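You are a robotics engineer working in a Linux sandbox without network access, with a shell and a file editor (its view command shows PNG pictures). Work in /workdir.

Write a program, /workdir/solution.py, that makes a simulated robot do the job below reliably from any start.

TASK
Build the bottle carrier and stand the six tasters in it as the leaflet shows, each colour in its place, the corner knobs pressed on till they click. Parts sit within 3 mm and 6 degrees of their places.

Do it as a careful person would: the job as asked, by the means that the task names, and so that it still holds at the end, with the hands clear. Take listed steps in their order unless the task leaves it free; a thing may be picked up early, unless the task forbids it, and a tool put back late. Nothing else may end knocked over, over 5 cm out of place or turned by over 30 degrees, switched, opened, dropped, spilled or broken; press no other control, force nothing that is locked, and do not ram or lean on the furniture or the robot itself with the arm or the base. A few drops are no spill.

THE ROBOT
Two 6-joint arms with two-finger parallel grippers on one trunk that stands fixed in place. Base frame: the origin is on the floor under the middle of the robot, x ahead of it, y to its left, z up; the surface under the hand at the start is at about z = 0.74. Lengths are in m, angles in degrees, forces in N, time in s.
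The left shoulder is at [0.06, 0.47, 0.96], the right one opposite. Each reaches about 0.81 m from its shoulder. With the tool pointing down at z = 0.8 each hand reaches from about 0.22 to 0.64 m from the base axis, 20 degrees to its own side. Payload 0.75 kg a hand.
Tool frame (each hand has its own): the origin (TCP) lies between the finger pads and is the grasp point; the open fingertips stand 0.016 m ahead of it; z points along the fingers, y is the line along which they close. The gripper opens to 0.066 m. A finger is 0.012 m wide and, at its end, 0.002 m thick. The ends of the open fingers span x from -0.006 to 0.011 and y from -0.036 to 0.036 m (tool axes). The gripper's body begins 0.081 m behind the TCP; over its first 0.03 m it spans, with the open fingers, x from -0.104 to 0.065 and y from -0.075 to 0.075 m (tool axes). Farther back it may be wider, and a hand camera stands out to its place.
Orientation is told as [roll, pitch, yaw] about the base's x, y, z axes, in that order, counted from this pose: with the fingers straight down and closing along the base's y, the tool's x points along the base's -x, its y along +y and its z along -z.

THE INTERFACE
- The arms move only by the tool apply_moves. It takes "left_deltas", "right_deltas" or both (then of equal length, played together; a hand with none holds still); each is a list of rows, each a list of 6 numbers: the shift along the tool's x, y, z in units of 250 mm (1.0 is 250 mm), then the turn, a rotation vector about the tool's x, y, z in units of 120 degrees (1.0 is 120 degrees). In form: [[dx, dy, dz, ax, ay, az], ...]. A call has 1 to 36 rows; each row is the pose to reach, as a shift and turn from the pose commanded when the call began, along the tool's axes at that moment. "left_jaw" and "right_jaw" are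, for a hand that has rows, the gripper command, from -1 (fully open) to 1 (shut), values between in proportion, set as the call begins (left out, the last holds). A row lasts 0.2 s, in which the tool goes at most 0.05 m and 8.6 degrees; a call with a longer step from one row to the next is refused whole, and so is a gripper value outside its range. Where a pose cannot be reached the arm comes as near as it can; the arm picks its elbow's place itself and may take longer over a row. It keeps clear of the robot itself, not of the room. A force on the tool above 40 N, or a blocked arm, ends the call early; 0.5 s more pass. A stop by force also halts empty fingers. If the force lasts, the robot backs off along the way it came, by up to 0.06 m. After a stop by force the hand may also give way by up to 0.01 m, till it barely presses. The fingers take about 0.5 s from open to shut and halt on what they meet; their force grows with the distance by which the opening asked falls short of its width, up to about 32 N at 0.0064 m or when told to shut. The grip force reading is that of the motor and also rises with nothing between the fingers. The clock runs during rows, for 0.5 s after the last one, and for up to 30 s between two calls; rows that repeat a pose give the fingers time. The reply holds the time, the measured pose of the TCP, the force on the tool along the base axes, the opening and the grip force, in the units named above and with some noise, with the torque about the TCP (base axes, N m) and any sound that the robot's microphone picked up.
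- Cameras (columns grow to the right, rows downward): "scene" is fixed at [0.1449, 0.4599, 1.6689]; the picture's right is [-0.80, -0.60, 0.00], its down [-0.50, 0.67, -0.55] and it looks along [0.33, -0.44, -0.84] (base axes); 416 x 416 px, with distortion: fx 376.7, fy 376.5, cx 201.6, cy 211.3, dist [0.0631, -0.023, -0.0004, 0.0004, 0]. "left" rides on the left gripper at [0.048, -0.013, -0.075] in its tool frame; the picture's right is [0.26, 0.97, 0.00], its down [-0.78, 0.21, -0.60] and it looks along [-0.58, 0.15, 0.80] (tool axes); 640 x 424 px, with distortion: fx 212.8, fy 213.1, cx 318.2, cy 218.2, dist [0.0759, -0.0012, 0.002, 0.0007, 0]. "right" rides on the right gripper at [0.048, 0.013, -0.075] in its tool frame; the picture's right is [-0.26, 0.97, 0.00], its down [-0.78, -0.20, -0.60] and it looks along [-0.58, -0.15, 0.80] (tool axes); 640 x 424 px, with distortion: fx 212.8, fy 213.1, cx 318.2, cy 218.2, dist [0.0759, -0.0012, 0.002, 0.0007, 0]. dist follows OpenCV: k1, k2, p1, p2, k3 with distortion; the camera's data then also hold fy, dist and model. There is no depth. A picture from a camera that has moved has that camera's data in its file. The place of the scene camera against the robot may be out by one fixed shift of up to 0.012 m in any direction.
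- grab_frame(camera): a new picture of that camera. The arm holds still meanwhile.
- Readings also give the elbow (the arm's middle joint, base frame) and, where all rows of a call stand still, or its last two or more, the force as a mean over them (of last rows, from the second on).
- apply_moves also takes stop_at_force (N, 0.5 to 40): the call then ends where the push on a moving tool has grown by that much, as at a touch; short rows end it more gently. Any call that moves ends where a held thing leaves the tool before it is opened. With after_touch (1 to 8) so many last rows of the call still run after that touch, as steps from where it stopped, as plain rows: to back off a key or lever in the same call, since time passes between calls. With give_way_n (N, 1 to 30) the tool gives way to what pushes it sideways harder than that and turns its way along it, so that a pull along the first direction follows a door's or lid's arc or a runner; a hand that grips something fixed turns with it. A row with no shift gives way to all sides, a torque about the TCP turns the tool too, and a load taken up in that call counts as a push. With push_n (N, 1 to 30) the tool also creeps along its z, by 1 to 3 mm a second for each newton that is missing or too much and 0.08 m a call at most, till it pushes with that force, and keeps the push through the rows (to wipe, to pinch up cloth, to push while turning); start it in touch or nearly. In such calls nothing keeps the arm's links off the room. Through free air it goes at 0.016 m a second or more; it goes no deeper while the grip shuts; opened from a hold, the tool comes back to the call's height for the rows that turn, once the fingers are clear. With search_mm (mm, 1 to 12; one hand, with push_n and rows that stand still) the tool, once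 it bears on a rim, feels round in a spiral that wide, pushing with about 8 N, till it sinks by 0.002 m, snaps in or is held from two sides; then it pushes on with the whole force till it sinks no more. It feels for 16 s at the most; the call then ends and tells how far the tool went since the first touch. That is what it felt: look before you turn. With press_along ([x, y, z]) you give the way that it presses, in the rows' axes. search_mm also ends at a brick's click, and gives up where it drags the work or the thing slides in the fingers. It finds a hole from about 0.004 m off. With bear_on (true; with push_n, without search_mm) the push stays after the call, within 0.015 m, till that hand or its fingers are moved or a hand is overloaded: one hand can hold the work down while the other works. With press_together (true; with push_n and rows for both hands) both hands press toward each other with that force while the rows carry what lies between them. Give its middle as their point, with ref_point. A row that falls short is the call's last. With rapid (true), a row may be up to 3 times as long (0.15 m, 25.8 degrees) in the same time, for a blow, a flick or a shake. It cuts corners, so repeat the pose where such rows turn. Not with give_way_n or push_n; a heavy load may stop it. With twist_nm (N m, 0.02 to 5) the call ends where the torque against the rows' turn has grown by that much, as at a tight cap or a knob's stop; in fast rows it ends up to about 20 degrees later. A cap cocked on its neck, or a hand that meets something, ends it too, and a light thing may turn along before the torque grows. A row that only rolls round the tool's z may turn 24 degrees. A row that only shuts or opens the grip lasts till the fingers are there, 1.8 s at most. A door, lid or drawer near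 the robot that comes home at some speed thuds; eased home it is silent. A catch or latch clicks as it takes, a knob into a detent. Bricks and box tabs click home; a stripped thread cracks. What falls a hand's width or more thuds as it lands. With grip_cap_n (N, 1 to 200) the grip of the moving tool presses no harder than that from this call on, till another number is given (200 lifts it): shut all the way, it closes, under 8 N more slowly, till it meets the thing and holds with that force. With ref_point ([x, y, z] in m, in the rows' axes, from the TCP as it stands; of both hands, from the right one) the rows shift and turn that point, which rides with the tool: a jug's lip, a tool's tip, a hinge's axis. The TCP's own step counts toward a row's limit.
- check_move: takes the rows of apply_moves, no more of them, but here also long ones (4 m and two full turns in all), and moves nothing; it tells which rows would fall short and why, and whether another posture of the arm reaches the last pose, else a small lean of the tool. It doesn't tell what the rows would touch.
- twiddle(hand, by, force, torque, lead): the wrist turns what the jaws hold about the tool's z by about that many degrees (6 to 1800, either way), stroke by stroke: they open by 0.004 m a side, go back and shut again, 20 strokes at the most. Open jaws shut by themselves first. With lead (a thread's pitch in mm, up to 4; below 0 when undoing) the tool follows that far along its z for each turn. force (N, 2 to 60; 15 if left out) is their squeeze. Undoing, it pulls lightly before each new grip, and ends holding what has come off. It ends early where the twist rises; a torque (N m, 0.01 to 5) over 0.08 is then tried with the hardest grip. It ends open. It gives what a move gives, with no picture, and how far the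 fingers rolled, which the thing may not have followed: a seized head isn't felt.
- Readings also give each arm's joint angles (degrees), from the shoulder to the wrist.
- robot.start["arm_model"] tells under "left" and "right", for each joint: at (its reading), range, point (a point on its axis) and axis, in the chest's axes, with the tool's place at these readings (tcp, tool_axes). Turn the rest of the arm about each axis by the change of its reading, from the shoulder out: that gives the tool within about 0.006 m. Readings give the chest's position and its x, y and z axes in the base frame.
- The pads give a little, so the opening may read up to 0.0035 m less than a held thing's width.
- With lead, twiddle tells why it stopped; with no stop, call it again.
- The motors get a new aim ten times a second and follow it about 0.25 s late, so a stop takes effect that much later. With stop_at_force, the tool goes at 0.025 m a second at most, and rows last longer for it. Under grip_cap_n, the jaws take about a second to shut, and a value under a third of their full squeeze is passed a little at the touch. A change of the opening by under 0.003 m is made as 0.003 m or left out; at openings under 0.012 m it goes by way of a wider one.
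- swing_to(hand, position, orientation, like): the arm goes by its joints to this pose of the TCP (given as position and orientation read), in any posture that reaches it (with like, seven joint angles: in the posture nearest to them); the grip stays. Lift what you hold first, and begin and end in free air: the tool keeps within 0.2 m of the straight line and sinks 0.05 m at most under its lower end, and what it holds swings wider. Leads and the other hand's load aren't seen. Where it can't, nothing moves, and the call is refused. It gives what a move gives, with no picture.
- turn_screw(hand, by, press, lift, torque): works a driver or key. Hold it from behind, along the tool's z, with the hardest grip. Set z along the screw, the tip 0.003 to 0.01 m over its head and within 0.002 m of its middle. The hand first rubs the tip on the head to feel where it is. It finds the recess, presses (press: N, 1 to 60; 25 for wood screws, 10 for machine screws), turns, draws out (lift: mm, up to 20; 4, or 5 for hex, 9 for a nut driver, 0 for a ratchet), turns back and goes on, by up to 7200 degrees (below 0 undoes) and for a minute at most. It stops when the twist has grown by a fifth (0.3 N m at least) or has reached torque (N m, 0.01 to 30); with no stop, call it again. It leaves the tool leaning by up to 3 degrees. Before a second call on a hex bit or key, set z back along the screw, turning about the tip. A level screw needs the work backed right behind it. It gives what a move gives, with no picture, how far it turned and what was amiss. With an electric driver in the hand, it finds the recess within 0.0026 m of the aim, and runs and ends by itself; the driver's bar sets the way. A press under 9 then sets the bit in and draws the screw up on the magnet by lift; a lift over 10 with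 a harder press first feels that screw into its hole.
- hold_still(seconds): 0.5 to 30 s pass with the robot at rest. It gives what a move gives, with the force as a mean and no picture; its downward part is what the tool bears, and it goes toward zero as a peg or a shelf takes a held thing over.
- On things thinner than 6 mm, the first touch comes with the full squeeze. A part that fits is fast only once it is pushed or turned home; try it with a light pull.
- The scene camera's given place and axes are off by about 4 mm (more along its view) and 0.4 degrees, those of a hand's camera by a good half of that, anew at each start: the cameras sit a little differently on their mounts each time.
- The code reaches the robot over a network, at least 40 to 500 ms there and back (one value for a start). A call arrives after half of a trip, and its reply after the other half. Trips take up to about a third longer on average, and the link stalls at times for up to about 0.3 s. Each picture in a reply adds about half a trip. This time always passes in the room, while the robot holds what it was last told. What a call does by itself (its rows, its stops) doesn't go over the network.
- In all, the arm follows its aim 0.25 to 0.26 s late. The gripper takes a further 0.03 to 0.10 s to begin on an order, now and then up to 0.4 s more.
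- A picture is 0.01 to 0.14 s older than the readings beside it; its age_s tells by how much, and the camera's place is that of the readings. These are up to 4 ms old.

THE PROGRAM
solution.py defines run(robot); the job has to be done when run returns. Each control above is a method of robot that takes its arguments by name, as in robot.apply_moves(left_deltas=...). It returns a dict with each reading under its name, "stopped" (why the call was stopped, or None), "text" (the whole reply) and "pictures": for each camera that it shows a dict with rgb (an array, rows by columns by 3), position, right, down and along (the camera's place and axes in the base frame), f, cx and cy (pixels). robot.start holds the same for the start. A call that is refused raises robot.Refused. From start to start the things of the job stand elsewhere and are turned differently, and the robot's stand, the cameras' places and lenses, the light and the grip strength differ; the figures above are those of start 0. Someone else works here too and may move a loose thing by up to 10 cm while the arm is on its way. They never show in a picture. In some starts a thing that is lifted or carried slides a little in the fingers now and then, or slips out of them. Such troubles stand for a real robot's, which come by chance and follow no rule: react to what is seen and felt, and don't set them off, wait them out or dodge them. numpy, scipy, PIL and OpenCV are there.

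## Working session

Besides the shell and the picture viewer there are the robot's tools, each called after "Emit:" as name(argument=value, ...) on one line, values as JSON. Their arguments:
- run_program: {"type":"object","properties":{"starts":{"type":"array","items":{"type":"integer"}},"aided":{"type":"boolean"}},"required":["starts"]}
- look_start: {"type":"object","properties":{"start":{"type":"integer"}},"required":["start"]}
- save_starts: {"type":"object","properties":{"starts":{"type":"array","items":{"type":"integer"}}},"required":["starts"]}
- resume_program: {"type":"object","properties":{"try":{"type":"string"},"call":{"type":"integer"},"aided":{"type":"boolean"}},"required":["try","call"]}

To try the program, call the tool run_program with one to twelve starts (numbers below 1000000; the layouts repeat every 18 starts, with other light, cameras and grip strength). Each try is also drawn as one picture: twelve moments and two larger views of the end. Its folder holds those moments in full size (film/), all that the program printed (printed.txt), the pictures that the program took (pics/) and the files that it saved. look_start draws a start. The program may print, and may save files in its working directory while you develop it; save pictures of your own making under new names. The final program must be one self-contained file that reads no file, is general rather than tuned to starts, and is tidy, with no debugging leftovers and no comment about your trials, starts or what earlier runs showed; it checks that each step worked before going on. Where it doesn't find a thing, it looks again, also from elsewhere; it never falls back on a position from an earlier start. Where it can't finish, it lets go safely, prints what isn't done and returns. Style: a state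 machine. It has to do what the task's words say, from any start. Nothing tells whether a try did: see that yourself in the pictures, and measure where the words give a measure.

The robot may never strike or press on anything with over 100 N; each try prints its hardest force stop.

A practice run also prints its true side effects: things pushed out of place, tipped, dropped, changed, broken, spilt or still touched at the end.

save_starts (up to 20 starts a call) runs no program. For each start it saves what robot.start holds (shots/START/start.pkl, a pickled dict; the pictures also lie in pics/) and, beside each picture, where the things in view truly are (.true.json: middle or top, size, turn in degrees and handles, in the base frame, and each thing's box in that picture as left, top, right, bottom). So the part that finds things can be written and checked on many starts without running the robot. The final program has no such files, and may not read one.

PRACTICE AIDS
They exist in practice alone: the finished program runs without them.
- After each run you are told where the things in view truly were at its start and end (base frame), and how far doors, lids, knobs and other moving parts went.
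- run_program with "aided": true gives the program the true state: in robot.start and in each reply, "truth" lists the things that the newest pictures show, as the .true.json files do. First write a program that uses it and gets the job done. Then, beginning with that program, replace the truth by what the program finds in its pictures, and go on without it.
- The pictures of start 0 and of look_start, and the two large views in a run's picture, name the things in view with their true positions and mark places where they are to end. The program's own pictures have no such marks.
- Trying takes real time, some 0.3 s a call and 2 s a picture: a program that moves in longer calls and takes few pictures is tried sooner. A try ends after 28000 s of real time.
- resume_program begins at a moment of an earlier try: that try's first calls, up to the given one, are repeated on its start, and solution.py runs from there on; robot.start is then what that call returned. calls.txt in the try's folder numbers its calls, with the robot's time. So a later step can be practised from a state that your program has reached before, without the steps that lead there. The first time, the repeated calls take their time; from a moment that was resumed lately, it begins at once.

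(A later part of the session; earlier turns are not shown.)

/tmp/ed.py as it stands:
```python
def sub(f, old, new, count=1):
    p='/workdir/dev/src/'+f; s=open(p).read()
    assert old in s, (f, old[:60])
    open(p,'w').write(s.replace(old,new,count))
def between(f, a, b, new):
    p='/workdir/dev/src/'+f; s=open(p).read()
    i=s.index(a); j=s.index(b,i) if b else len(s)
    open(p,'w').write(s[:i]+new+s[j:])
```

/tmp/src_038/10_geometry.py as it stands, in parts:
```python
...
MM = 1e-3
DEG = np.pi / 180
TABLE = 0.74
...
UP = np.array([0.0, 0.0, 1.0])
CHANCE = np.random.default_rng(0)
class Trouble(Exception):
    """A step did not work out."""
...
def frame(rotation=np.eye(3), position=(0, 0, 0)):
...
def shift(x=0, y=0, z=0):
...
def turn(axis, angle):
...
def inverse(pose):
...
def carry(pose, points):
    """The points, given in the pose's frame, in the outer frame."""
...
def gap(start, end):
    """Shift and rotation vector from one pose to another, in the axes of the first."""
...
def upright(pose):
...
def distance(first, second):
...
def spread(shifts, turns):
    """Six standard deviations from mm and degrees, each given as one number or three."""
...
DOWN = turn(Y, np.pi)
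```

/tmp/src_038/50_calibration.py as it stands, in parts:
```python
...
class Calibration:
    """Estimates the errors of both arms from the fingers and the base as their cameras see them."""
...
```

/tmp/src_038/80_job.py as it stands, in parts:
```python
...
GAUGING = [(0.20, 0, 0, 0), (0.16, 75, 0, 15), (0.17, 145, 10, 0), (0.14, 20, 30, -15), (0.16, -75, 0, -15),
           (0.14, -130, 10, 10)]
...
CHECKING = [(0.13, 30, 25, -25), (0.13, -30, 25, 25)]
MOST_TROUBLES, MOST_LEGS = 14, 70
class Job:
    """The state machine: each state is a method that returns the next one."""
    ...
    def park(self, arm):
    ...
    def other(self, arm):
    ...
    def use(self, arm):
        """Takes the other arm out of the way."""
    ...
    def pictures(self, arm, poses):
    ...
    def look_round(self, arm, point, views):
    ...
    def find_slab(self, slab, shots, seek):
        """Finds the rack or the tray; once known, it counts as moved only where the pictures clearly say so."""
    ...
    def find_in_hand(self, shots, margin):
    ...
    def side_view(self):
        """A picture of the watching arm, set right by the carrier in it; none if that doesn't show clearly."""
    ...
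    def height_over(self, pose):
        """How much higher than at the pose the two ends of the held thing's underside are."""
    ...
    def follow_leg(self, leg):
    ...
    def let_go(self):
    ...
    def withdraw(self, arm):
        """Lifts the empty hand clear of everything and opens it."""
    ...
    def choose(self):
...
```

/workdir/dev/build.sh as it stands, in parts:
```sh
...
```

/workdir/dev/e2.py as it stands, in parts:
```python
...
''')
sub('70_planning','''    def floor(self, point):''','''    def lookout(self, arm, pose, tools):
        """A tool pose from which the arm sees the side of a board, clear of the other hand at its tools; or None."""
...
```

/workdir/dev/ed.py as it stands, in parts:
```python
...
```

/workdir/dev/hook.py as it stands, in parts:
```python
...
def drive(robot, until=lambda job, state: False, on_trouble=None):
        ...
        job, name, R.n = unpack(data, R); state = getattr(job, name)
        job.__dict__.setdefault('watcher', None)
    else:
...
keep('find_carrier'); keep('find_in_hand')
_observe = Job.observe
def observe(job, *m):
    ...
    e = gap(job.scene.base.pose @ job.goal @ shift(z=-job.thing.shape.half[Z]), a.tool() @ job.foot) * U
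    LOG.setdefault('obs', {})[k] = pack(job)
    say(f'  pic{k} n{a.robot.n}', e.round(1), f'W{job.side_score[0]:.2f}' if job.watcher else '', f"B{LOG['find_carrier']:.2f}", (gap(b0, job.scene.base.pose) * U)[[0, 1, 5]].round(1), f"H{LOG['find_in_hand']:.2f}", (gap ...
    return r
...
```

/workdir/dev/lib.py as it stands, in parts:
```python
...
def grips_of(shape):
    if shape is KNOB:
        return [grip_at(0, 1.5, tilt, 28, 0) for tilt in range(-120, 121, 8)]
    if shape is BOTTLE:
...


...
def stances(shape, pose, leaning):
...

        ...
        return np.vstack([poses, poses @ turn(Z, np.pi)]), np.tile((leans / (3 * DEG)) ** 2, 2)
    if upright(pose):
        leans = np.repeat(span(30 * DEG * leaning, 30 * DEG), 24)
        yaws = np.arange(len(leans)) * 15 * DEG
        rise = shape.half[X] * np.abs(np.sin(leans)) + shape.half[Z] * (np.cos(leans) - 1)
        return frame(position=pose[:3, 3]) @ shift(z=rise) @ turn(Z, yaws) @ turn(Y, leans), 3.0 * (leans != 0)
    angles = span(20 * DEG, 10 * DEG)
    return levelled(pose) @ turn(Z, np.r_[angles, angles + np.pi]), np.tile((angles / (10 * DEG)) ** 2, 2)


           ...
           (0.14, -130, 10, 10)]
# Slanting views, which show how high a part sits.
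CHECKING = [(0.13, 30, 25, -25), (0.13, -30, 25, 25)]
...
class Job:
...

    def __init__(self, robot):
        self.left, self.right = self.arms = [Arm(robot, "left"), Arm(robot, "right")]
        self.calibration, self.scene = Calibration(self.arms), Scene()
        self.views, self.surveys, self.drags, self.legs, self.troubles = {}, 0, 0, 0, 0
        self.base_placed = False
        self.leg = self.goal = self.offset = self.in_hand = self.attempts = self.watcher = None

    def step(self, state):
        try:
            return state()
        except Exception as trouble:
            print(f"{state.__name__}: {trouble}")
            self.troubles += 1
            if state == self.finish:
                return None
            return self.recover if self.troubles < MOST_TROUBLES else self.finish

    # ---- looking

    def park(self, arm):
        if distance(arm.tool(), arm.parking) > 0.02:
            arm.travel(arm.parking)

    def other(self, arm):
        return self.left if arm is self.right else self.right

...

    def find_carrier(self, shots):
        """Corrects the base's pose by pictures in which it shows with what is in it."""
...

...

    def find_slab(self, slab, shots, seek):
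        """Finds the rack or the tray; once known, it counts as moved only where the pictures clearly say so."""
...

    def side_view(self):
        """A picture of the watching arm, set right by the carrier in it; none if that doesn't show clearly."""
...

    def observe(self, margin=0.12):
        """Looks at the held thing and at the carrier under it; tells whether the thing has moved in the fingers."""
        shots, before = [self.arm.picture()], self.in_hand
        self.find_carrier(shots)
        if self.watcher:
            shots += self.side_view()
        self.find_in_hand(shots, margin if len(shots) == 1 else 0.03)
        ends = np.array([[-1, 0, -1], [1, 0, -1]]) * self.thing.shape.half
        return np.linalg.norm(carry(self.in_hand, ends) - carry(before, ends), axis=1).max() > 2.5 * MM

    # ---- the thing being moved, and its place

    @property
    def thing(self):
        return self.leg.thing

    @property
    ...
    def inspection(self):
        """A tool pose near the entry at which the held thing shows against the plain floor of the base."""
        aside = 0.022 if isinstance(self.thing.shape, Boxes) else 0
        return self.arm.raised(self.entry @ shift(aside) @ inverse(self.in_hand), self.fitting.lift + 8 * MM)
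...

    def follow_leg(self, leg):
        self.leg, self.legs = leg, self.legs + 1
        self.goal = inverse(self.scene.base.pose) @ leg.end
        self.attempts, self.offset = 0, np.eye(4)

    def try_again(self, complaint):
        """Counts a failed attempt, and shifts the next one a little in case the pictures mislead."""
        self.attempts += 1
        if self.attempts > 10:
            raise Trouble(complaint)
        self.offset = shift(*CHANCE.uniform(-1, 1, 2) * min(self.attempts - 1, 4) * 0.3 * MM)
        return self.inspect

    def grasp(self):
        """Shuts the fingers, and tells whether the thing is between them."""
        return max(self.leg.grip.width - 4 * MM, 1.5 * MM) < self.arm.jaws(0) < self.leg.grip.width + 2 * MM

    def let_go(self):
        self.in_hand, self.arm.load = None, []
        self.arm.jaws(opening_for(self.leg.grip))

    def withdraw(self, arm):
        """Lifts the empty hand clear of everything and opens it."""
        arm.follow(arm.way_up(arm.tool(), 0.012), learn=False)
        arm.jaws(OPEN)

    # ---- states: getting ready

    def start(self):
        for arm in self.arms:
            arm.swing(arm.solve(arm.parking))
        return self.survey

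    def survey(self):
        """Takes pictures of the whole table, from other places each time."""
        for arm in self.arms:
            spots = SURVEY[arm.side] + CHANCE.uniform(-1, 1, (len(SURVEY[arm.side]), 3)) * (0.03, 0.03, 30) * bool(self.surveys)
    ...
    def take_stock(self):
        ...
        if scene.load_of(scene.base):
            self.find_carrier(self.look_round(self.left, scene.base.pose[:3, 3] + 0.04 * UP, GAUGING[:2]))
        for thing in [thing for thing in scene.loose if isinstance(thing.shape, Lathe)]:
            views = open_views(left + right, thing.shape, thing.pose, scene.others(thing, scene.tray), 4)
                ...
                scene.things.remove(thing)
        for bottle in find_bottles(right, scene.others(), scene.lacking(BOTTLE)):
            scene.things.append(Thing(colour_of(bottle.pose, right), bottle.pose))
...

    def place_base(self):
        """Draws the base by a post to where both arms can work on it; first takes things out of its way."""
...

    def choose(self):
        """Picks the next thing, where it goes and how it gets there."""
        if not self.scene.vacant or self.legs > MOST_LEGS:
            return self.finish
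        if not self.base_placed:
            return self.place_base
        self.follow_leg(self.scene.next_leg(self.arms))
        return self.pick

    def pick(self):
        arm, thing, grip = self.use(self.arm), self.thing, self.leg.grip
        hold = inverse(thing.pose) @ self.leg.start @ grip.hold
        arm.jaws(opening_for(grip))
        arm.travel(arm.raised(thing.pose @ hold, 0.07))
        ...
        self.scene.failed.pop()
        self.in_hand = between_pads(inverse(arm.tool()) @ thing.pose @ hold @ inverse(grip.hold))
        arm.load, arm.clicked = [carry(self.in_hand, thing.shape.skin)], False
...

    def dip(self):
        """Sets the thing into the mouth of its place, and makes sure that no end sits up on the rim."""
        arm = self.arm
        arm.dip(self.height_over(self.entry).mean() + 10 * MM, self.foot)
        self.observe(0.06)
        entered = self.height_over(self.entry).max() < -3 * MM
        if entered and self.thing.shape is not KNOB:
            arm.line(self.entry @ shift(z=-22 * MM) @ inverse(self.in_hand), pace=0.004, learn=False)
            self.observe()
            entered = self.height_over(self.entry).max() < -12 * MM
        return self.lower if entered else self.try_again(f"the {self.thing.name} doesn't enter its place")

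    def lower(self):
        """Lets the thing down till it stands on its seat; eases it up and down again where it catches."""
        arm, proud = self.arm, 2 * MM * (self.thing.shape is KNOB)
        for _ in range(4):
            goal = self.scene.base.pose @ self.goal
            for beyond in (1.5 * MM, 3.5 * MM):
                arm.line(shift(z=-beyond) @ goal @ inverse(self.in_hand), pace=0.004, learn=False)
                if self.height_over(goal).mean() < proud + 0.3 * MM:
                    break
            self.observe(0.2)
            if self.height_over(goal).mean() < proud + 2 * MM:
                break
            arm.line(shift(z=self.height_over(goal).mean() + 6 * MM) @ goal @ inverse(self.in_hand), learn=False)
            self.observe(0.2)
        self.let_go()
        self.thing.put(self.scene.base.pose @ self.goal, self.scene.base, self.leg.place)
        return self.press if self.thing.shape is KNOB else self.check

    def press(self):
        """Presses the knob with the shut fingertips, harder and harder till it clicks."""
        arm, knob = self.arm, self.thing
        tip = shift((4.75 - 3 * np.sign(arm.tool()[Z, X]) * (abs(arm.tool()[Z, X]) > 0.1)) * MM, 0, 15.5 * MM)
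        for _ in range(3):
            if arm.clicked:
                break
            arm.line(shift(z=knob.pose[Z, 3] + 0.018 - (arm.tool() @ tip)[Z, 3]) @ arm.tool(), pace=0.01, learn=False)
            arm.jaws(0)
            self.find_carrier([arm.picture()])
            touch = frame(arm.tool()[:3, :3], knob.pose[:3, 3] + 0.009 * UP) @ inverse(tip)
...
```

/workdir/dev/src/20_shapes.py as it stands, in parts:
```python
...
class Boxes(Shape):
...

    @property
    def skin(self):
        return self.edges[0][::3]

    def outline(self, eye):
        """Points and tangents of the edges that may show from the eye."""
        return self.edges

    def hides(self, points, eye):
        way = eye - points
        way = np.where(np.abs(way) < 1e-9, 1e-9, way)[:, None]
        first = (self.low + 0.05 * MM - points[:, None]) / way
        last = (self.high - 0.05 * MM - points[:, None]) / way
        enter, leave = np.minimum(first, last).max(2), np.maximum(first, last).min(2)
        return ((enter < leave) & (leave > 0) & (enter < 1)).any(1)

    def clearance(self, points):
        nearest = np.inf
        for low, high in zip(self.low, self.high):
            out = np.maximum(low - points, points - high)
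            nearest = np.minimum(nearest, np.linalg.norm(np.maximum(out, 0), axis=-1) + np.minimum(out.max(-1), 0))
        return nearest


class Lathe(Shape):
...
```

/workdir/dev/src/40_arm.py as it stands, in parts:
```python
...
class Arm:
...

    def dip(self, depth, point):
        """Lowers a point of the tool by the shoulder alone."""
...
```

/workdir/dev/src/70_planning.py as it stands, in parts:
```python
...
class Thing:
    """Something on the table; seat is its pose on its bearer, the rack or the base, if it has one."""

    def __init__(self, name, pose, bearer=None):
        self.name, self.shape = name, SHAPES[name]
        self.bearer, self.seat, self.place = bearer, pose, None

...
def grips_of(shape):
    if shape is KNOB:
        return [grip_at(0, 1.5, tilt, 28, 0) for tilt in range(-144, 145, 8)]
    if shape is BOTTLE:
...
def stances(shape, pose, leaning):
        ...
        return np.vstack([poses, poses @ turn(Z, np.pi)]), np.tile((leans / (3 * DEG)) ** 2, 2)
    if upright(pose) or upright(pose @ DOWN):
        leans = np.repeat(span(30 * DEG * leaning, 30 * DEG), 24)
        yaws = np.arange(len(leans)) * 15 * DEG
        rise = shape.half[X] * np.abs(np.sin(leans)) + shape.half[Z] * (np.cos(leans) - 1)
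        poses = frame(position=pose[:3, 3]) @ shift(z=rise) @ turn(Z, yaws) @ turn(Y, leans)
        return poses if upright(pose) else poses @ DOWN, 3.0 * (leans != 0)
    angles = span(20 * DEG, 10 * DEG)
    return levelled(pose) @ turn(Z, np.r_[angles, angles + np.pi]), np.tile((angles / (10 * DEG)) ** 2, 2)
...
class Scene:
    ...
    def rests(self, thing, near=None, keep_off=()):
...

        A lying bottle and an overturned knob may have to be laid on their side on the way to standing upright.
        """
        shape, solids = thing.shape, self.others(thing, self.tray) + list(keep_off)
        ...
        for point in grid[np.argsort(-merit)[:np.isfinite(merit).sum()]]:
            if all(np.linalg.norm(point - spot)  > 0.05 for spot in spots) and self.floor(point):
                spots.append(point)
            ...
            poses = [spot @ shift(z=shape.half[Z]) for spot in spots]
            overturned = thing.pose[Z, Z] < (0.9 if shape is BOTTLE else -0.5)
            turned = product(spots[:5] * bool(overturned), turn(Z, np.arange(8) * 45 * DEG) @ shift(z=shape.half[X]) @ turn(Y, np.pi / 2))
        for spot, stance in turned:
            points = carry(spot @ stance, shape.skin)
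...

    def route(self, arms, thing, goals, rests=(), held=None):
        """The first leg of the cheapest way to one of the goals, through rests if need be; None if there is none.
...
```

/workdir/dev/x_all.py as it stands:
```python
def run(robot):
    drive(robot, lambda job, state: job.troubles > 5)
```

```bash
cd /workdir/dev; python - <<'E'
from ed import *
F='80_job'
between(F,'    def __init__(self, robot):','    # ---- looking','''    def __init__(self, robot):
        self.left, self.right = self.arms = [Arm(robot, "left"), Arm(robot, "right")]
        self.calibration, self.scene = Calibration(self.arms), Scene()
        self.views, self.base_placed, self.unclicked = {}, False, 0
        self.surveys = self.vain_surveys = self.drags = self.legs = self.troubles = self.attempts = 0
        self.leg = self.goal = self.offset = self.in_hand = self.watcher = None
        # The state that a thing which has been let go in its place still has to pass.
        self.pending = None

    def step(self, state):
        """Runs one state and returns the next."""
        try:
            return state()
        except Exception as trouble:
            print(f"{state.__name__}: {trouble}")
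            self.troubles += 1
            if state == self.finish:
                return None
            return self.recover if self.troubles < MOST_TROUBLES + 3 else self.finish

    @property
    def giving_up(self):
        return self.troubles >= MOST_TROUBLES or self.legs > MOST_LEGS

''')
between(F,'    def find_carrier(self','    def find_slab(self','''    def fit_carrier(self, shots, doubt=spread((8, 8, 0.7), (0.2, 0.2, 3)), finder=None):
        """The base with what is in it, near where it should be unless another finder is given."""
        scene, base = self.scene, self.scene.base
        others = scene.others(base, *scene.load_of(base), self.thing if self.holding else None)
        if self.holding:
            others.append((self.thing.shape, self.arm.tool() @ self.in_hand))
        if finder:
            return finder(scene.laden(base), base.pose, shots, others)
        return refit(scene.laden(base), base.pose, shots, doubt, others, 0.65)

    def find_carrier(self, shots):
        """Corrects the base's pose by the pictures."""
        found = self.fit_carrier(shots)
        if found.score < (0.42 if distance(found.pose, self.scene.base.pose) < 2 * MM else 0.5):
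            raise Trouble("the base isn't where it was")
        self.scene.base.put(found.pose)
        return found

    def seek_carrier(self, arm):
        """Finds the base from above, also where it has been moved; returns the last picture."""
        base = self.scene.base
        shots = self.look_round(arm, base.pose[:3, 3] + 0.04 * UP, SEEKING)
        near = self.fit_carrier(shots)
        elsewhere = self.fit_carrier(shots, finder=find_moved) if near.score < 0.62 else near
        if elsewhere.score > max(near.score + 0.08, 0.5):
            base.put(elsewhere.pose)
            self.base_placed = bool(self.scene.load_of(base))
            shots = self.look_round(arm, base.pose[:3, 3] + 0.04 * UP, SEEKING)
        self.find_carrier(shots)
        return shots[-1]

    def align(self, shot):
        """Sets a picture's camera right by the base in it; tells whether that shows clearly."""
        found = self.fit_carrier([shot], spread(3, 0.7))
        if found.score > 0.5:
            shot.correction = self.scene.base.pose @ inverse(found.pose)
        return found.score > 0.5

    def find_again(self, thing, shots):
        """Corrects the pose of a thing that should be about where it was."""
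        scene, doubt = self.scene, spread((6, 6, 2 if upright(thing.pose) else 6), (3, 3, 0.01))
        if thing.bearer is scene.rack:
            scene.rack.put(refit(scene.laden(scene.rack), scene.rack.pose, shots, spread((8, 8, 1), (0.3, 0.3, 2))).pose)
            doubt = spread((3, 0.7, 0.4), (2, 0.3, 0.7))
        elif thing.bearer is scene.base:
            self.find_carrier(shots)
            doubt = spread(0.6, (0.5, 0.5, 0.01))
        elif thing.shape in BOARDS:
            doubt = spread((4, 4, 0.4), (0.5, 0.3, 3))
        found = refit(thing.shape, thing.pose, shots, doubt, scene.others(thing), 0.6)
        if found.score < 0.45 or found.count < 20:
            raise Trouble(f"the {thing.name} isn't where it was")
        thing.put(found.pose, thing.bearer)
        return found

''')
between(F,'    def side_view(self','    # ---- the thing being moved','''    def observe(self, margin=0.12):
        """Looks at the held thing and at the base under it; tells whether the thing has moved in the fingers."""
        if not self.gripping:
            raise Trouble(f"the {self.thing.name} has left the fingers")
        shots, before = [self.arm.picture()], self.in_hand
        self.find_carrier(shots)
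        if self.watcher:
            side = self.watcher.picture()
            side.screens = [(HAND_BULK, self.arm.tool())]
            if self.align(side):
                shots, margin = shots + [side], 0.03
        self.find_in_hand(shots, margin)
        ends = np.array([[-1, 0, -1], [1, 0, -1]]) * self.thing.shape.half
        return np.linalg.norm(carry(self.in_hand, ends) - carry(before, ends), axis=1).max() > 2.5 * MM

''')
sub(F,'''    @property
    def fitting(self):''','''    @property
    def gripping(self):
        """Whether the fingers stand as far apart as the thing is wide."""
        return max(self.leg.grip.width - 4 * MM, 1.5 * MM) < self.arm.opening < self.leg.grip.width + 2 * MM

    @property
    def fitting(self):''')
sub(F,'''    @property
    def entry(self):
        """The held thing's pose as it meets the mouth of its place."""
        above = self.fitting.rim + self.thing.shape.half[Z] - self.goal[Z, 3]
        return self.scene.base.pose @ self.goal @ shift(z=above) @ self.offset
''','''    @property
    def seat(self):
        """The held thing's pose in its place."""
        return self.scene.base.pose @ self.goal

    @property
    def entry(self):
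        """The held thing's pose as it meets the mouth of its place."""
        return self.seat @ shift(z=self.fitting.rim + self.thing.shape.half[Z] - self.goal[Z, 3]) @ self.offset

    @property
    def entered(self):
        """Whether both ends of the held thing are in the mouth of its place."""
        miss = gap(self.entry, self.arm.tool() @ self.in_hand)
        return np.hypot(*miss[:2]) < 8 * MM and abs(miss[5]) < 10 * DEG and self.height_over(self.entry).max() < -3 * MM

    @property
    def well_held(self):
        """Whether the thing can go to its place as it now sits in the fingers."""
        tools = np.array([self.inspection, self.entry @ inverse(self.in_hand), self.seat @ inverse(self.in_hand)])
        depth = self.thing.shape.half[Z] - (inverse(self.in_hand) @ PAD)[Z, 3]
        return (self.arm.leeway(tools, POSSIBLE).min() > 3 * DEG and (depth > 3 * MM or self.thing.shape not in BOARDS)
                and abs(gap(inverse(self.leg.grip.hold), self.in_hand)[4]) < 18 * DEG)
''')
sub(F,'0.022 if isinstance(self.thing.shape, Boxes) else 0','0.022 if self.thing.shape in BOARDS else 0')
between(F,'    def follow_leg(self','    def let_go(self','''    def follow_leg(self, leg):
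        self.leg, self.legs = leg, self.legs + 1
        self.goal, self.offset = inverse(self.scene.base.pose) @ leg.end, np.eye(4)

    def plan_on(self, grip):
        """Finds a new way for the thing that is held in this grip; returns the state that begins it."""
        arm, thing, scene = self.arm, self.thing, self.scene
        thing.put(arm.tool() @ self.in_hand)
        rests, arms = scene.rests(thing), [arm, self.other(arm)]
        goals = scene.goals_for(thing) if self.base_placed and not self.giving_up else []
        leg = (thing.shape in BOARDS and scene.route(arms, thing, goals, (), grip) or scene.route(arms, thing, goals, rests, grip)
               or scene.route(arms, thing, [(pose, None) for pose in rests], (), grip))
        if not leg:
            raise Trouble(f"there is no way on with the {thing.name}")
        self.follow_leg(leg)
        return self.bring if leg.place else self.set_down

    def try_again(self, complaint):
        """Counts a failed attempt, and shifts the next one a little in case the pictures mislead."""
        self.attempts += 1
        if self.attempts % 9 == 0:
            raise Trouble(complaint)
        self.offset = shift(*CHANCE.uniform(-1, 1, 2) * min(self.attempts - 1, 5) * 0.3 * MM)
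        return self.inspect

    def grasp(self):
        """Shuts the fingers, and tells whether the thing is between them."""
        self.arm.jaws(0)
        return self.gripping

    def take_up(self, in_hand):
        """From now on the thing is held, at this pose in the tool frame."""
        self.in_hand, self.arm.load, self.arm.clicked = in_hand, [carry(in_hand, self.thing.shape.skin)], False
        self.thing.put(self.thing.pose)

''')
sub(F,'''            self.find_carrier(self.look_round(self.left, scene.base.pose[:3, 3] + 0.04 * UP, GAUGING[:2]))
        for thing in [thing for thing in scene.loose if isinstance(thing.shape, Lathe)]:''','''            self.seek_carrier(self.left)
        for thing in [thing for thing in scene.loose if thing.shape not in BOARDS]:''')
between(F,'        for bottle in find_bottles(right','    def place_base','''        for shots in (right, right + left):
            scene.things += [Thing(colour_of(bottle.pose, shots), bottle.pose)
                             for bottle in find_bottles(shots, scene.others(), scene.lacking(BOTTLE))]
            scene.things += [Thing("knob", knob.pose)
                             for knob in find_knobs(shots, scene.others(), scene.outline, scene.lacking(KNOB))]
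        for thing in scene.loose:
            if not thing.bearer:
                scene.set_free(thing, thing.pose)
        complete = sorted(thing.name for thing in scene.loose) == sorted(place.name for place in scene.vacant)
        self.vain_surveys = 0 if complete else self.vain_surveys + 1
        return self.survey if 0 < self.vain_surveys < 3 else self.choose

''')
between(F,'    def choose(self','    def pick(self','''    def choose(self):
        """Picks the next thing, where it goes and how it gets there."""
        if self.giving_up or not (self.pending or self.scene.vacant):
            return self.finish
        if self.pending:
            return self.pending
        if not self.base_placed:
            return self.place_base
        self.follow_leg(self.scene.next_leg(self.arms))
        self.attempts = 0
        return self.pick

''')
between(F,'        self.in_hand = between_pads(inverse(arm.tool())','    def dip(self','''        self.take_up(between_pads(inverse(arm.tool()) @ thing.pose @ hold @ inverse(grip.hold)))
        if self.leg.place and self.entered:
            return self.lower
        arm.line(arm.raised(arm.tool(), 0.02), pace=0.01)
        return self.bring if self.leg.place else self.set_down

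    def set_down(self):
        """Sets the thing down on a free spot."""
        arm, thing, end = self.use(self.arm), self.thing, self.leg.end
        arm.travel(arm.raised(end @ inverse(self.in_hand), 0.025))
        self.find_in_hand([arm.picture()], 0.03)
        arm.line(shift(z=-1.5 * MM) @ end @ inverse(self.in_hand), pace=0.005, learn=False)
        self.let_go()
        if thing.shape is KNOB and end[Z, Z] > 0.5:
            end = shift(*end[:2, 3], self.scene.floor(end[:3, 3]) + KNOB.half[Z])
        thing.put(end)
        self.withdraw(arm)
        self.find_again(thing, self.look_round(arm, thing.pose[:3, 3], GAUGING[3:4]))
        self.scene.set_free(thing, thing.pose)
        return self.choose

    def bring(self):
        """Carries the thing to above its place; the other arm comes to watch a board from the side."""
        self.use(self.arm).travel(self.inspection)
        if self.thing.shape in BOARDS:
            tools = [self.inspection, shift(z=0.04) @ self.inspection, self.seat @ inverse(self.in_hand)]
            lookout = self.scene.lookout(self.other(self.arm), self.seat, tools)
            if lookout is not None:
                self.watcher = self.other(self.arm)
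                self.watcher.travel(lookout)
        return self.inspect

    def inspect(self):
        """Lifts the thing out of its place, levelled lest it jam, and measures how it sits in the fingers."""
        arm = self.arm
        if self.entered and self.well_held:
            arm.line(self.entry @ shift(z=self.height_over(self.entry).max() + MM) @ inverse(self.in_hand), learn=False)
        rise = self.fitting.lift + 8 * MM - self.height_over(self.entry).mean()
        if rise > 6 * MM:
            arm.line(shift(z=rise) @ arm.tool(), learn=False)
        if self.well_held:
            if distance(arm.tool(), self.inspection) > 6 * MM:
                arm.line(self.inspection)
            self.observe(-1)
        if self.well_held:
            return self.aim
        return self.regrip if self.thing.shape in BOARDS else self.reroute

    def aim(self):
        """Poises the thing over the mouth of its place."""
        arm, fitting = self.arm, self.fitting
        for _ in range(4):
            arm.take_aim(self.entry @ inverse(self.in_hand), self.foot, fitting.tolerance, fitting.lift)
            if self.observe():
                return self.try_again(f"the {self.thing.name} keeps moving in the fingers")
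            if arm.poised(self.entry @ inverse(self.in_hand), self.foot, 1.7 * fitting.tolerance):
                break
        return self.dip

''')
between(F,'    def dip(self','def run(robot)','''    def dip(self):
        """Sets the thing into the mouth of its place, and makes sure that no end sits up on the rim."""
        arm = self.arm
        arm.dip(self.height_over(self.entry).mean() + 10 * MM, self.foot)
        self.observe(0.06)
        if self.entered and self.thing.shape is KNOB:
            return self.lower
        if self.entered:
            arm.line(self.entry @ shift(z=-22 * MM) @ inverse(self.in_hand), pace=0.004, learn=False)
            self.observe()
            if self.height_over(self.entry).max() < -12 * MM:
                return self.lower
        return self.try_again(f"the {self.thing.name} doesn't enter its place")

    def lower(self):
        """Lets the thing down till it stands on its seat; eases it up and down again where it catches."""
        arm, fitting = self.arm, self.fitting
        for _ in range(4):
            for beyond in (1.5 * MM, 3.5 * MM):
                arm.line(shift(z=-beyond) @ self.seat @ inverse(self.in_hand), pace=0.004, learn=False)
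                if self.height_over(self.seat).mean() < fitting.proud + 0.3 * MM:
                    break
            self.observe(0.2)
            heights = self.height_over(self.seat)
            if heights.mean() < fitting.drop and heights.max() < fitting.drop + 3 * MM:
                self.let_go()
                self.thing.put(self.seat, self.scene.base, self.leg.place)
                self.pending = self.press if self.thing.shape is KNOB else self.check
                return self.pending
            arm.line(shift(z=heights.max() + 5 * MM) @ self.seat @ inverse(self.in_hand), learn=False)
            self.observe(0.2)
        return self.try_again(f"the {self.thing.name} doesn't go down")

    def press(self):
        """Presses the knob with the shut fingertips, harder and harder till it clicks."""
        arm, knob = self.use(self.arm), self.thing
        turned = (knob.pose @ self.leg.grip.hold)[:3, :3]
        tip = shift((4.75 - 3 * np.sign(turned[Z, X]) * (abs(turned[Z, X]) > 0.1)) * MM, 0, 15.5 * MM)

        def over_knob(height):
            return frame(turned, knob.pose[:3, 3] + (KNOB.half[Z] + MM + height) * UP) @ inverse(tip)

        for _ in range(3):
            if arm.clicked:
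                break
            if distance(arm.tool(), over_knob(0)) > 0.04:
                arm.travel(over_knob(0.02))
            arm.line(shift(z=(over_knob(9 * MM) @ tip - arm.tool() @ tip)[Z, 3]) @ arm.tool(), pace=0.01, learn=False)
            arm.jaws(0)
            found = self.fit_carrier([arm.picture()])
            if found.score > 0.5:
                self.scene.base.put(found.pose)
            arm.settle(over_knob(5 * MM), 1.5 * MM)
            arm.line(over_knob(-1.5 * MM), pace=0.004, learn=False)
            joints = arm.joints
            for force in range(10, 31, 4):
                arm.press(joints, -force * UP, tip)
                if arm.clicked or distance(arm.tool() @ tip, over_knob(0) @ tip) > 9 * MM:
                    break
            arm.press(joints, 0 * UP, tip)
        self.pending = self.check
        return self.check

    def check(self):
        """Looks whether the thing sits where it belongs; if not, it counts as loose again."""
        arm, thing, scene = self.use(self.arm), self.thing, self.scene
        self.withdraw(arm)
        shots = self.look_round(arm, thing.pose[:3, 3], CHECKING)
        self.find_carrier(shots)
        for shot in shots:
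            self.align(shot)
        found = find_seated(thing.shape, thing.pose, shots, scene.others(thing))
        miss, self.pending = gap(thing.pose, found.pose), None
        if found.score < 0.38 and not arm.clicked:
            thing.put(thing.pose)
            raise Trouble(f"the {thing.name} doesn't show in its place")
        if (miss[Z] > 2.5 * MM or np.linalg.norm(miss[3:]) > 5 * DEG) and not arm.clicked:
            thing.put(found.pose, scene.base)
        elif thing.shape is KNOB and not arm.clicked:
            self.unclicked += 1
        return self.choose

    # ---- states: after trouble, and at the end

    def recover(self):
        """Gets the hands clear; goes on with a thing that is still held, or else looks at everything anew."""
        if self.holding and not self.grasp():
            self.let_go()
        if self.holding:
            return self.reroute
        for arm in self.arms:
            arm.jaws(min(arm.opening + 10 * MM, OPEN))
            self.withdraw(arm)
            arm.swing(arm.joints)
        if self.leg and self.thing in self.scene.loose and self.thing.shape not in BOARDS:
            self.scene.things.remove(self.thing)
        return self.finish if self.giving_up else self.survey

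    def reroute(self):
        """Looks for the base again, and plans anew for the held thing as it now sits in the fingers."""
        arm = self.use(self.arm)
        arm.follow(arm.way_up(arm.tool(), 0.012), learn=False)
        shot = arm.picture() if self.giving_up else self.seek_carrier(arm)
        if self.thing.shape in BOARDS:
            return self.regrip
        self.find_in_hand([shot], 0.03)
        return self.plan_on(Grip(inverse(self.in_hand), self.leg.grip.width, 0))

    def regrip(self):
        """Stands the held board on the table, where it comes level, and takes a new grip without leaving it."""
        arm, thing, grip = self.use(self.arm), self.thing, self.leg.grip
        holds = [self.scene.holds(arm, thing, pose, [grip], None, False)[0] for pose in self.scene.rests(thing)]
        cost, tool = min(holds, key=lambda hold: hold.cost, default=(np.inf, None))
        if np.isinf(cost):
            return self.plan_on(Grip(inverse(self.in_hand), grip.width, 0))
        slid = (inverse(self.in_hand) @ PAD - grip.hold @ PAD)[:3, 3]
        standing = tool @ inverse(grip.hold) @ shift(*slid) @ grip.hold
        arm.load = [carry(self.in_hand, thing.shape.skin)]
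        arm.travel(arm.raised(standing, TABLE + 0.02 - carry(standing, arm.load[0])[:, Z].min()))
        arm.line(shift(z=-2 * MM) @ standing, pace=0.004, learn=False)
        thing.put(arm.tool() @ inverse(standing) @ tool @ inverse(grip.hold))
        arm.jaws(grip.width + 7 * MM)
        arm.settle(tool, 1.5 * MM)
        if not self.grasp():
            raise Trouble(f"the fingers missed the {thing.name}")
        self.take_up(between_pads(inverse(arm.tool()) @ tool @ inverse(grip.hold)))
        arm.line(arm.raised(arm.tool(), 0.02), pace=0.01)
        return self.plan_on(grip)

    def finish(self):
        """Tells what isn't done, lets go of anything that is still held and takes the hands clear."""
        for place in self.scene.vacant:
            print(f"not done: the {place.name} of step {place.step}")
        if self.pending:
            print(f"not done: making sure of the last {self.thing.name}")
        if self.unclicked:
            print(f"not done: {self.unclicked} of the knobs didn't click")
        if self.holding:
            self.arm.touch_down()
            self.let_go()
        for arm in self.arms:
            self.park(arm)
        return None


''')
sub(F,'''# Slanting views, which''','''# Views that show the base even if it has been moved.
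SEEKING = [(0.20, 60, 0, 0), (0.20, 0, 10, 0)]
# Slanting views, which''')
import re
p='/workdir/dev/hook.py'; s=open(p).read()
s=s.replace("f'W{job.side_score[0]:.2f}' if job.watcher else ''","f\"W{LOG['side'][0]:.2f}\" if job.watcher else ''")
s=s.replace("_observe = Job.observe","""_fit_carrier = Job.fit_carrier
def fit_carrier(job, *a, **k):
    r = _fit_carrier(job, *a, **k); LOG['side'] = (r.score, gap(job.scene.base.pose, r.pose)); return r
Job.fit_carrier = fit_carrier
traced('find_seated', lambda r, shape, seat, *a: say('  seated', f'{r.score:.2f}', (gap(seat, r.pose) * U).round(1)))
traced('find_moved', lambda r, shape, seat, *a: say('  moved', f'{r.score:.2f}', (gap(seat, r.pose) * U).round(1)))
_observe = Job.observe""")
s=s.replace("LOG.setdefault('obs', {})[k] = pack(job)","job.side_score = LOG['side']; LOG.setdefault('obs', {})[k] = pack(job)")
s=s.replace("        job.__dict__.setdefault('watcher', None)","        for k, v in dict(watcher=None, pending=None, unclicked=0, vain_surveys=0).items(): job.__dict__.setdefault(k, v)")
open(p,'w').write(s)
E
cd /workdir; python dev/mk.py dev/x_all.py; cat dev/t_plan.py
```

```text
from util import *
def sim(st):
    S,L,Rr=world(st); A=[L,Rr]; out=[]; t0=time.time()
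    try:
        for k in range(5):
            path,bl=S.base_path(L,Rr)
            if not bl: break
            leg=S.way_aside(A,bl,[(BASE,p) for p in path]); leg.thing.put(leg.end); out.append(f'aside:{leg.thing.name[:3]}{leg.cost:.0f}')
        S.base.put(path[-1]); out.append(str((S.base.pose[:2,3]*1e3).round())+f'{heading(S.base.pose)/DEG:.0f}')
        if (S.base.pose[:3,3]-Rr.shoulder)@S.base.pose[:3,Y]<0: S.base.put(S.base.pose@turn(Z,np.pi))
        for k in range(45):
            if not S.vacant: break
            leg=S.next_leg(A); t=leg.thing
            tilt=np.degrees(np.arccos(-leg.grip.hold[2,2]))
            out.append(f"{t.name[0]}{leg.arm.side[0].upper()}{leg.cost:.0f}/{tilt:.0f}{'' if leg.place else '~'}")
            t.put(leg.end if t.shape is not KNOB or leg.place else frame(position=[*leg.end[:2,3],S.floor(leg.end[:3,3])+.008]),S.base if leg.place else None,leg.place)
    except Trouble as e:
        out.append('TROUBLE '+str(e)); open(f'/workdir/dev/stuck{st}.pkl','wb').write(pack((S,None)))
    return f'{st} {time.time()-t0:.0f}s '+' '.join(out)
from multiprocessing import Pool
if __name__=='__main__':
    for r in Pool(2).imap(sim,[int(a) for a in sys.argv[1:]] or [s for s in range(18) if s not in(3,12)]): print(r,flush=True)
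```

```bash
cd /workdir/dev; python - <<'E'
from ed import *
F='80_job'
sub(F,'''        depth = self.thing.shape.half[Z] - (inverse(self.in_hand) @ PAD)[Z, 3]
        return (self.arm.leeway(tools, POSSIBLE).min() > 3 * DEG and (depth > 3 * MM or self.thing.shape not in BOARDS)
                and abs(gap(inverse(self.leg.grip.hold), self.in_hand)[4]) < 18 * DEG)
''','''        slid = gap(self.leg.grip.hold @ PAD, inverse(self.in_hand) @ PAD)
        return self.arm.leeway(tools, POSSIBLE).min() > 3 * DEG and slid[Z] > -11 * MM and abs(slid[4]) < 18 * DEG
''')
sub(F,'thing.put(arm.tool() @ inverse(standing) @ tool @ inverse(grip.hold))','thing.put(tool @ inverse(grip.hold))')
s=open('t_plan.py').read()
s=s.replace("""            tilt=np.deg""","""            if t.shape in BOARDS:
                t1=time.time(); hs=[S.holds(leg.arm,t,p,[leg.grip],None,False)[0].cost for p in S.rests(t)]; out.append(f'(r{min(hs,default=np.inf):.1f})')
            tilt=np.deg""").replace("if t.shape is not KNOB or leg.place else","if t.shape is not KNOB or leg.place or leg.end[2,2]<.5 else")
s=s.replace("    try:\n","    k=[t for t in S.things if t.shape is KNOB and upright(t.pose)][0]; k.put(k.pose@DOWN)\n    try:\n",1)
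s=s.replace("[s for s in range(18) if s not in(3,12)]","[s for s in range(18) if s not in(12,)]")
open('t_plan3.py','w').write(s)
E
cd /workdir; python dev/mk.py dev/x_all.py; cd dev; OMP_NUM_THREADS=1 timeout 570 python t_plan3.py 0 1 2 4 5 6 8 9 2>&1 | cut -c1-420
```

```text
0 197s [360.  40.]-0 (r0.0) eL3/0 (r0.0) eL3/0 (r0.0) sL3/0 (r0.0) sL3/0 (r0.0) sL3/0 (r0.0) sL3/0 (r0.0) lL3/0 (r0.0) sL3/0 (r0.0) sL3/0 kR3/8 kR4/24 kR11/64~ kR3/8 gR2/0~ rR3/16~ yR2/0~ yR2/0~ TROUBLE there is no way to bring a knob to its place
1 195s [360.  40.]4 (r0.0) eL3/0 (r0.0) eL3/0 (r0.0) sL3/0 (r0.0) sL3/0 (r0.0) sL3/0 (r0.0) sL3/0 (r0.0) lL3/0 (r0.0) sL3/0 (r0.0) sL3/0 kR2/0 kR8/32 yR2/0~ gR2/0~ kR3/16 TROUBLE there is no way to bring a knob to its place
2 178s [360.  40.]-178 (r0.0) eL3/0 (r0.0) eL3/0 (r0.0) sL3/0 (r0.0) sL3/0 (r0.0) sL3/0 (r0.0) sL3/0 (r0.0) lL3/0 (r0.0) sL3/0 (r0.0) sL3/0 kR2/0 kR4/8 kR8/24 gR2/0~ rR2/0~ gR2/0~ TROUBLE there is no way to bring a knob to its place
4 100s [360.  40.]68 (r0.0) eL3/0 (r0.0) eL3/0 (r0.0) sL3/0 (r0.0) sL3/0 (r0.0) sL3/0 (r0.0) sL3/0 (r0.0) lL3/0 (r0.0) sL3/0 (r0.0) sL3/0 kR2/0 kR3/0 kR4/24 gR2/0~ yR2/0~ TROUBLE there is no way to bring a knob to its place
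5 125s [420.  80.]6 (rinf) eL3/6 (rinf) eL7/12 (rinf) sL3/0 (rinf) sL3/0 (rinf) sL3/0 (rinf) sL3/0 (rinf) lL3/0 (rinf) sL3/0 (rinf) sL3/0 kR2/0 kR4/24 kR5/32 rR3/24~ gR3/24~ yR3/0~ TROUBLE there is no way to bring a knob to its place
6 65s [360.  50.]62 (r0.0) eL3/0 (r0.0) eL3/0 (r0.0) sL3/0 (r0.0) sL3/0 (r0.0) sL3/0 (r0.0) sL3/0 (r0.0) lL3/0 (r0.0) sL3/0 (r0.0) sL3/0 kR2/0 kR3/0 kR5/32 yR2/0~ TROUBLE there is no way to bring a knob to its place
```

```bash
cd /workdir/dev; python - <<'E'
from ed import *
P='70_planning'; F='80_job'
sub(P,'range(-144, 145, 8)','range(-120, 121, 8)')
sub(P,'    if upright(pose) or upright(pose @ DOWN):\n','    if upright(pose):\n')
sub(P,'''        poses = frame(position=pose[:3, 3]) @ shift(z=rise) @ turn(Z, yaws) @ turn(Y, leans)
        return poses if upright(pose) else poses @ DOWN, 3.0 * (leans != 0)
''','''        return frame(position=pose[:3, 3]) @ shift(z=rise) @ turn(Z, yaws) @ turn(Y, leans), 3.0 * (leans != 0)
''')
sub(P,'''        A lying bottle and an overturned knob may have to be laid on their side on the way to standing upright.
''','''        A lying bottle may have to be laid down elsewhere before it can be stood up.
''')
sub(P,'''            overturned = thing.pose[Z, Z] < (0.9 if shape is BOTTLE else -0.5)
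            turned = product(spots[:5] * bool(overturned), turn(Z, np.arange(8) * 45 * DEG) @ shift(z=shape.half[X]) @ turn(Y, np.pi / 2))
''','''            lying = turn(Z, np.arange(8) * 45 * DEG) @ shift(z=shape.half[X]) @ turn(Y, np.pi / 2)
            turned = product(spots[:5], lying) if shape is BOTTLE and not upright(thing.pose) else ()
''')
sub(P,'point - spot)  > 0.05','point - spot) > 0.05')
sub(P,'''    """Something on the table; seat is its pose on its bearer, the rack or the base, if it has one."""''','''    """Something on the table; seat is its pose on its bearer, the rack or the base, if it has one.

    A board's slot is the seat that it first had in the rack.
    """''')
sub(P,'self.bearer, self.seat, self.place = bearer, pose, None','self.bearer, self.seat, self.slot, self.place = bearer, pose, pose, None')
sub(P,'''    def route(self''','''    def stand(self, arm, board, grip):
        """The tool's pose at which the board, in this grip, stands on the table or else in its slot; or None."""
        holds = [self.holds(arm, board, pose, [grip], None, False)[0] for pose in self.rests(board)]
        holds = [hold for hold in holds if hold.cost < 3]
        holds = holds or self.holds(arm, board, self.rack.pose @ board.slot, [grip], None, True)
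        best = min(holds, key=lambda hold: hold.cost)
        return best.tool if np.isfinite(best.cost) else None

    def route(self''')
between(F,'    def regrip(self','    def finish(self','''    def regrip(self):
        """Stands the held board down so that it comes level, and takes a new grip without leaving it."""
        arm, thing, grip = self.use(self.arm), self.thing, self.leg.grip
        tool = self.scene.stand(arm, thing, grip)
        if tool is None:
            return self.plan_on(Grip(inverse(self.in_hand), grip.width, 0))
        level = inverse(shift(*(inverse(self.in_hand) @ PAD - grip.hold @ PAD)[:3, 3]) @ grip.hold)
        standing = tool @ inverse(grip.hold) @ inverse(level)
        arm.load = [carry(self.in_hand, thing.shape.skin)]
        arm.travel(arm.raised(standing, TABLE + 0.035 - carry(standing, arm.load[0])[:, Z].min()))
        arm.line(shift(z=-2 * MM) @ standing, pace=0.004, learn=False)
        thing.put(shift(z=max(arm.tool()[Z, 3] - standing[Z, 3], 0)) @ standing @ level)
        arm.jaws(grip.width + 7 * MM)
        arm.settle(thing.pose @ grip.hold, 1.5 * MM)
        if not self.grasp():
            raise Trouble(f"the fingers missed the {thing.name}")
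        self.take_up(between_pads(inverse(arm.tool()) @ thing.pose))
        arm.line(arm.raised(arm.tool(), 0.02), pace=0.01)
        return self.plan_on(grip)

''')
sub(F,'if thing.shape is KNOB and end[Z, Z] > 0.5:','if thing.shape is KNOB:')
s=open('t_plan3.py').read()
s=s.replace("    k=[t for t in S.things if t.shape is KNOB and upright(t.pose)][0]; k.put(k.pose@DOWN)\n","")
s=s.replace("t1=time.time(); hs=[S.holds(leg.arm,t,p,[leg.grip],None,False)[0].cost for p in S.rests(t)]; out.append(f'(r{min(hs,default=np.inf):.1f})')",
 "q=S.stand(leg.arm,t,leg.grip); out.append('NONE' if q is None else 'k' if distance(q,t.pose)<.06 else 't')")
open('t_plan3.py','w').write(s)
E
cd /workdir; python dev/mk.py dev/x_all.py; cd dev; OMP_NUM_THREADS=1 timeout 570 python t_plan3.py 1 3 4 5 7 8 9 10 11 13 14 15 16 17 2>&1 | cut -c1-420
```

```text
1 106s [360.  40.]4 t eL3/0 t eL3/0 t sL3/0 t sL3/0 t sL3/0 t sL3/0 t lL3/0 t sL3/0 t sL3/0 kR2/0 kR3/8 kR8/32 gR2/0~ kR6/32 rR3/8 yR3/16 gR4/24 gR2/0 rL3/8 yR16/129~ yR8/48~ yR3/0
3 105s [340.  60.]97 t eL3/0 t eL3/0 t sL3/0 t sL3/0 t sL3/0 t sL3/0 t lL3/0 t sL3/0 t sL3/0 kR2/0 kR5/0 kR7/32 kR7/40 gR3/8 rR4/24 yR11/16 rR4/24 TROUBLE there is no way to bring a yellow bottle to its place
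4 39s [360.  40.]68 t eL3/0 t eL3/0 t sL3/0 t sL3/0 t sL3/0 t sL3/0 t lL3/0 t sL3/0 t sL3/0 kR2/0 kR3/0 kR4/24 kR6/32 gR2/0 yR3/8 rR4/24 yR3/8 gR4/24 rR14/120~ rR8/48~ rR2/0
5 42s [420.  80.]6 k eL3/6 k eL7/12 k sL3/0 k sL3/0 k sL3/0 k sL3/0 k lL3/0 k sL3/0 k sL3/0 kR2/0 kR4/24 kR5/32 kR9/24~ kL5/16 rR4/24 yR5/32 gR5/0~ gL3/8 gR4/24 yR4/24 rR5/32
7 33s [400.  30.]-3 k eL4/6 k eL9/12 k sL3/0 k sL3/6 k sL3/0 k sL3/6 k lL3/0 k sL3/0 k sL3/0 kR3/0 kR3/8 kR3/16 kR7/40 rR3/16 yR4/16 gR5/24 yR3/8 rR3/16 gR4/16
8 128s aside:gre3 [360.  40.]3 t eL3/0 t eL3/0 t sL3/0 t sL3/0 t sL3/0 t sL3/0 t lL3/0 t sL3/0 t sL3/0 kR2/0 kR4/24 kR9/56~ kR3/8 kR20/72~ kR6/32 rR3/8 yR3/16 gR4/24 rR3/8 gR8/48~ gR2/0 yR12/120~ yR8/48~ yR3/0
9 99s [400. 100.]-1 t eL3/0 t eL3/0 t sL3/0 t sL3/0 t sL3/0 t sL3/0 t lL3/0 t sL3/0 t sL3/0 kR2/0 kL3/16 kR4/24 kL5/0 rR5/32 gR5/0~ gL3/8 yR7/40 gR3/16 rR7/40 yR11/93~ yR9/48~ yL3/8
10 111s [370.  50.]-175 t eL3/0 t eL3/0 t sL3/0 t sL3/0 t sL3/0 t sL3/0 t lL3/0 t sL3/0 t sL3/0 kR2/0 kR3/16 kR11/80~ kR3/8 rR3/8~ yR2/0~ kR8/0~ kL6/24 rR3/8 yR3/16 gR4/24 gR2/0 yR3/8 rR3/16
```

```bash
cd /workdir/dev; cat > t_l.py <<'E'
from util import *
S=unpack(open('stuck3.pkl','rb').read())[0]
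for t in S.loose: print(t.name,(t.pose[:3,3]*1e3).round(),t.pose[:3,2])
print([(t['name'][:6],t['centre'],t.get('tilt')) for t in truth(3) if 'bottle' in t['name']])
_,L,R=world(3)
t=[t for t in S.loose if 'yellow' in t.name][0]
for a in (L,R): print([round(h.cost,1) for h in S.holds(a,t,t.pose,grips_of(BOTTLE),None,False) if h.cost<99])
print(len(S.rests(t)), [ (p[:3,3]*1e3).round() for p in S.rests(t) if not upright(p)])
cv2.imwrite('/workdir/v/a.png',topview(S))
E
OMP_NUM_THREADS=1 python t_l.py
```

```text
yellow bottle [725.   5. 781.] [ 0.74 -0.6   0.3 ]
[('berry ', [0.623, -0.148, 0.788], 0), ('ginger', [0.308, -0.071, 0.788], 0), ('lime t', [0.417, -0.075, 0.798], 0), ('lime t', [0.557, 0.031, 0.762], 90), ('ginger', [0.543, -0.243, 0.798], 0), ('berry ', [0.465, -0.239, 0.798], 0)]
[]
[]
55 [array([ 370., -110.,  762.]), array([ 370., -110.,  762.]), array([ 370., -110.,  762.]), array([ 370., -110.,  762.]), array([ 370., -110.,  762.]), array([ 370., -110.,  762.]), array([ 370., -110.,  762.]), array([ 370., -110.,  762.]), array([ 310., -125.,  762.]), array([ 310., -125.,  762.]), array([ 310., -125.,  762.]), array([ 310., -125.,  762.]), array([ 310., -125.,  762.]), array([ 310., -125.,  762.]), array([ 310., -125.,  762.]), array([ 430., -110.,  762.]), array([ 430., -110.,  762.]), array([ 430., -110.,  762.]), array([ 430., -110.,  762.]), array([ 430., -110.,  762.]), array([ 430., -110.,  762.]), array([ 430., -110.,  762.]), array([ 430., -110.,  762.]), array([ 400., -155.,  762.]), array([ 400., -155.,  762.]), array([ 400., -155.,  762.]), array([ 400., -155.,  762.]), array([ 400., -155.,  762.]), array([ 400., -155.,  762.]), array([ 400., -155.,  762.]), array([ 400., -155.,  762.]), array([ 340., -170.,  762.]), array([ 340., -170.,  762.]),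 array([ 340., -170.,  762.]), array([ 340., -170.,  762.]), array([ 340., -170.,  762.]), array([ 340., -170.,  762.]), array([ 340., -170.,  762.]), array([ 340., -170.,  762.])]
```

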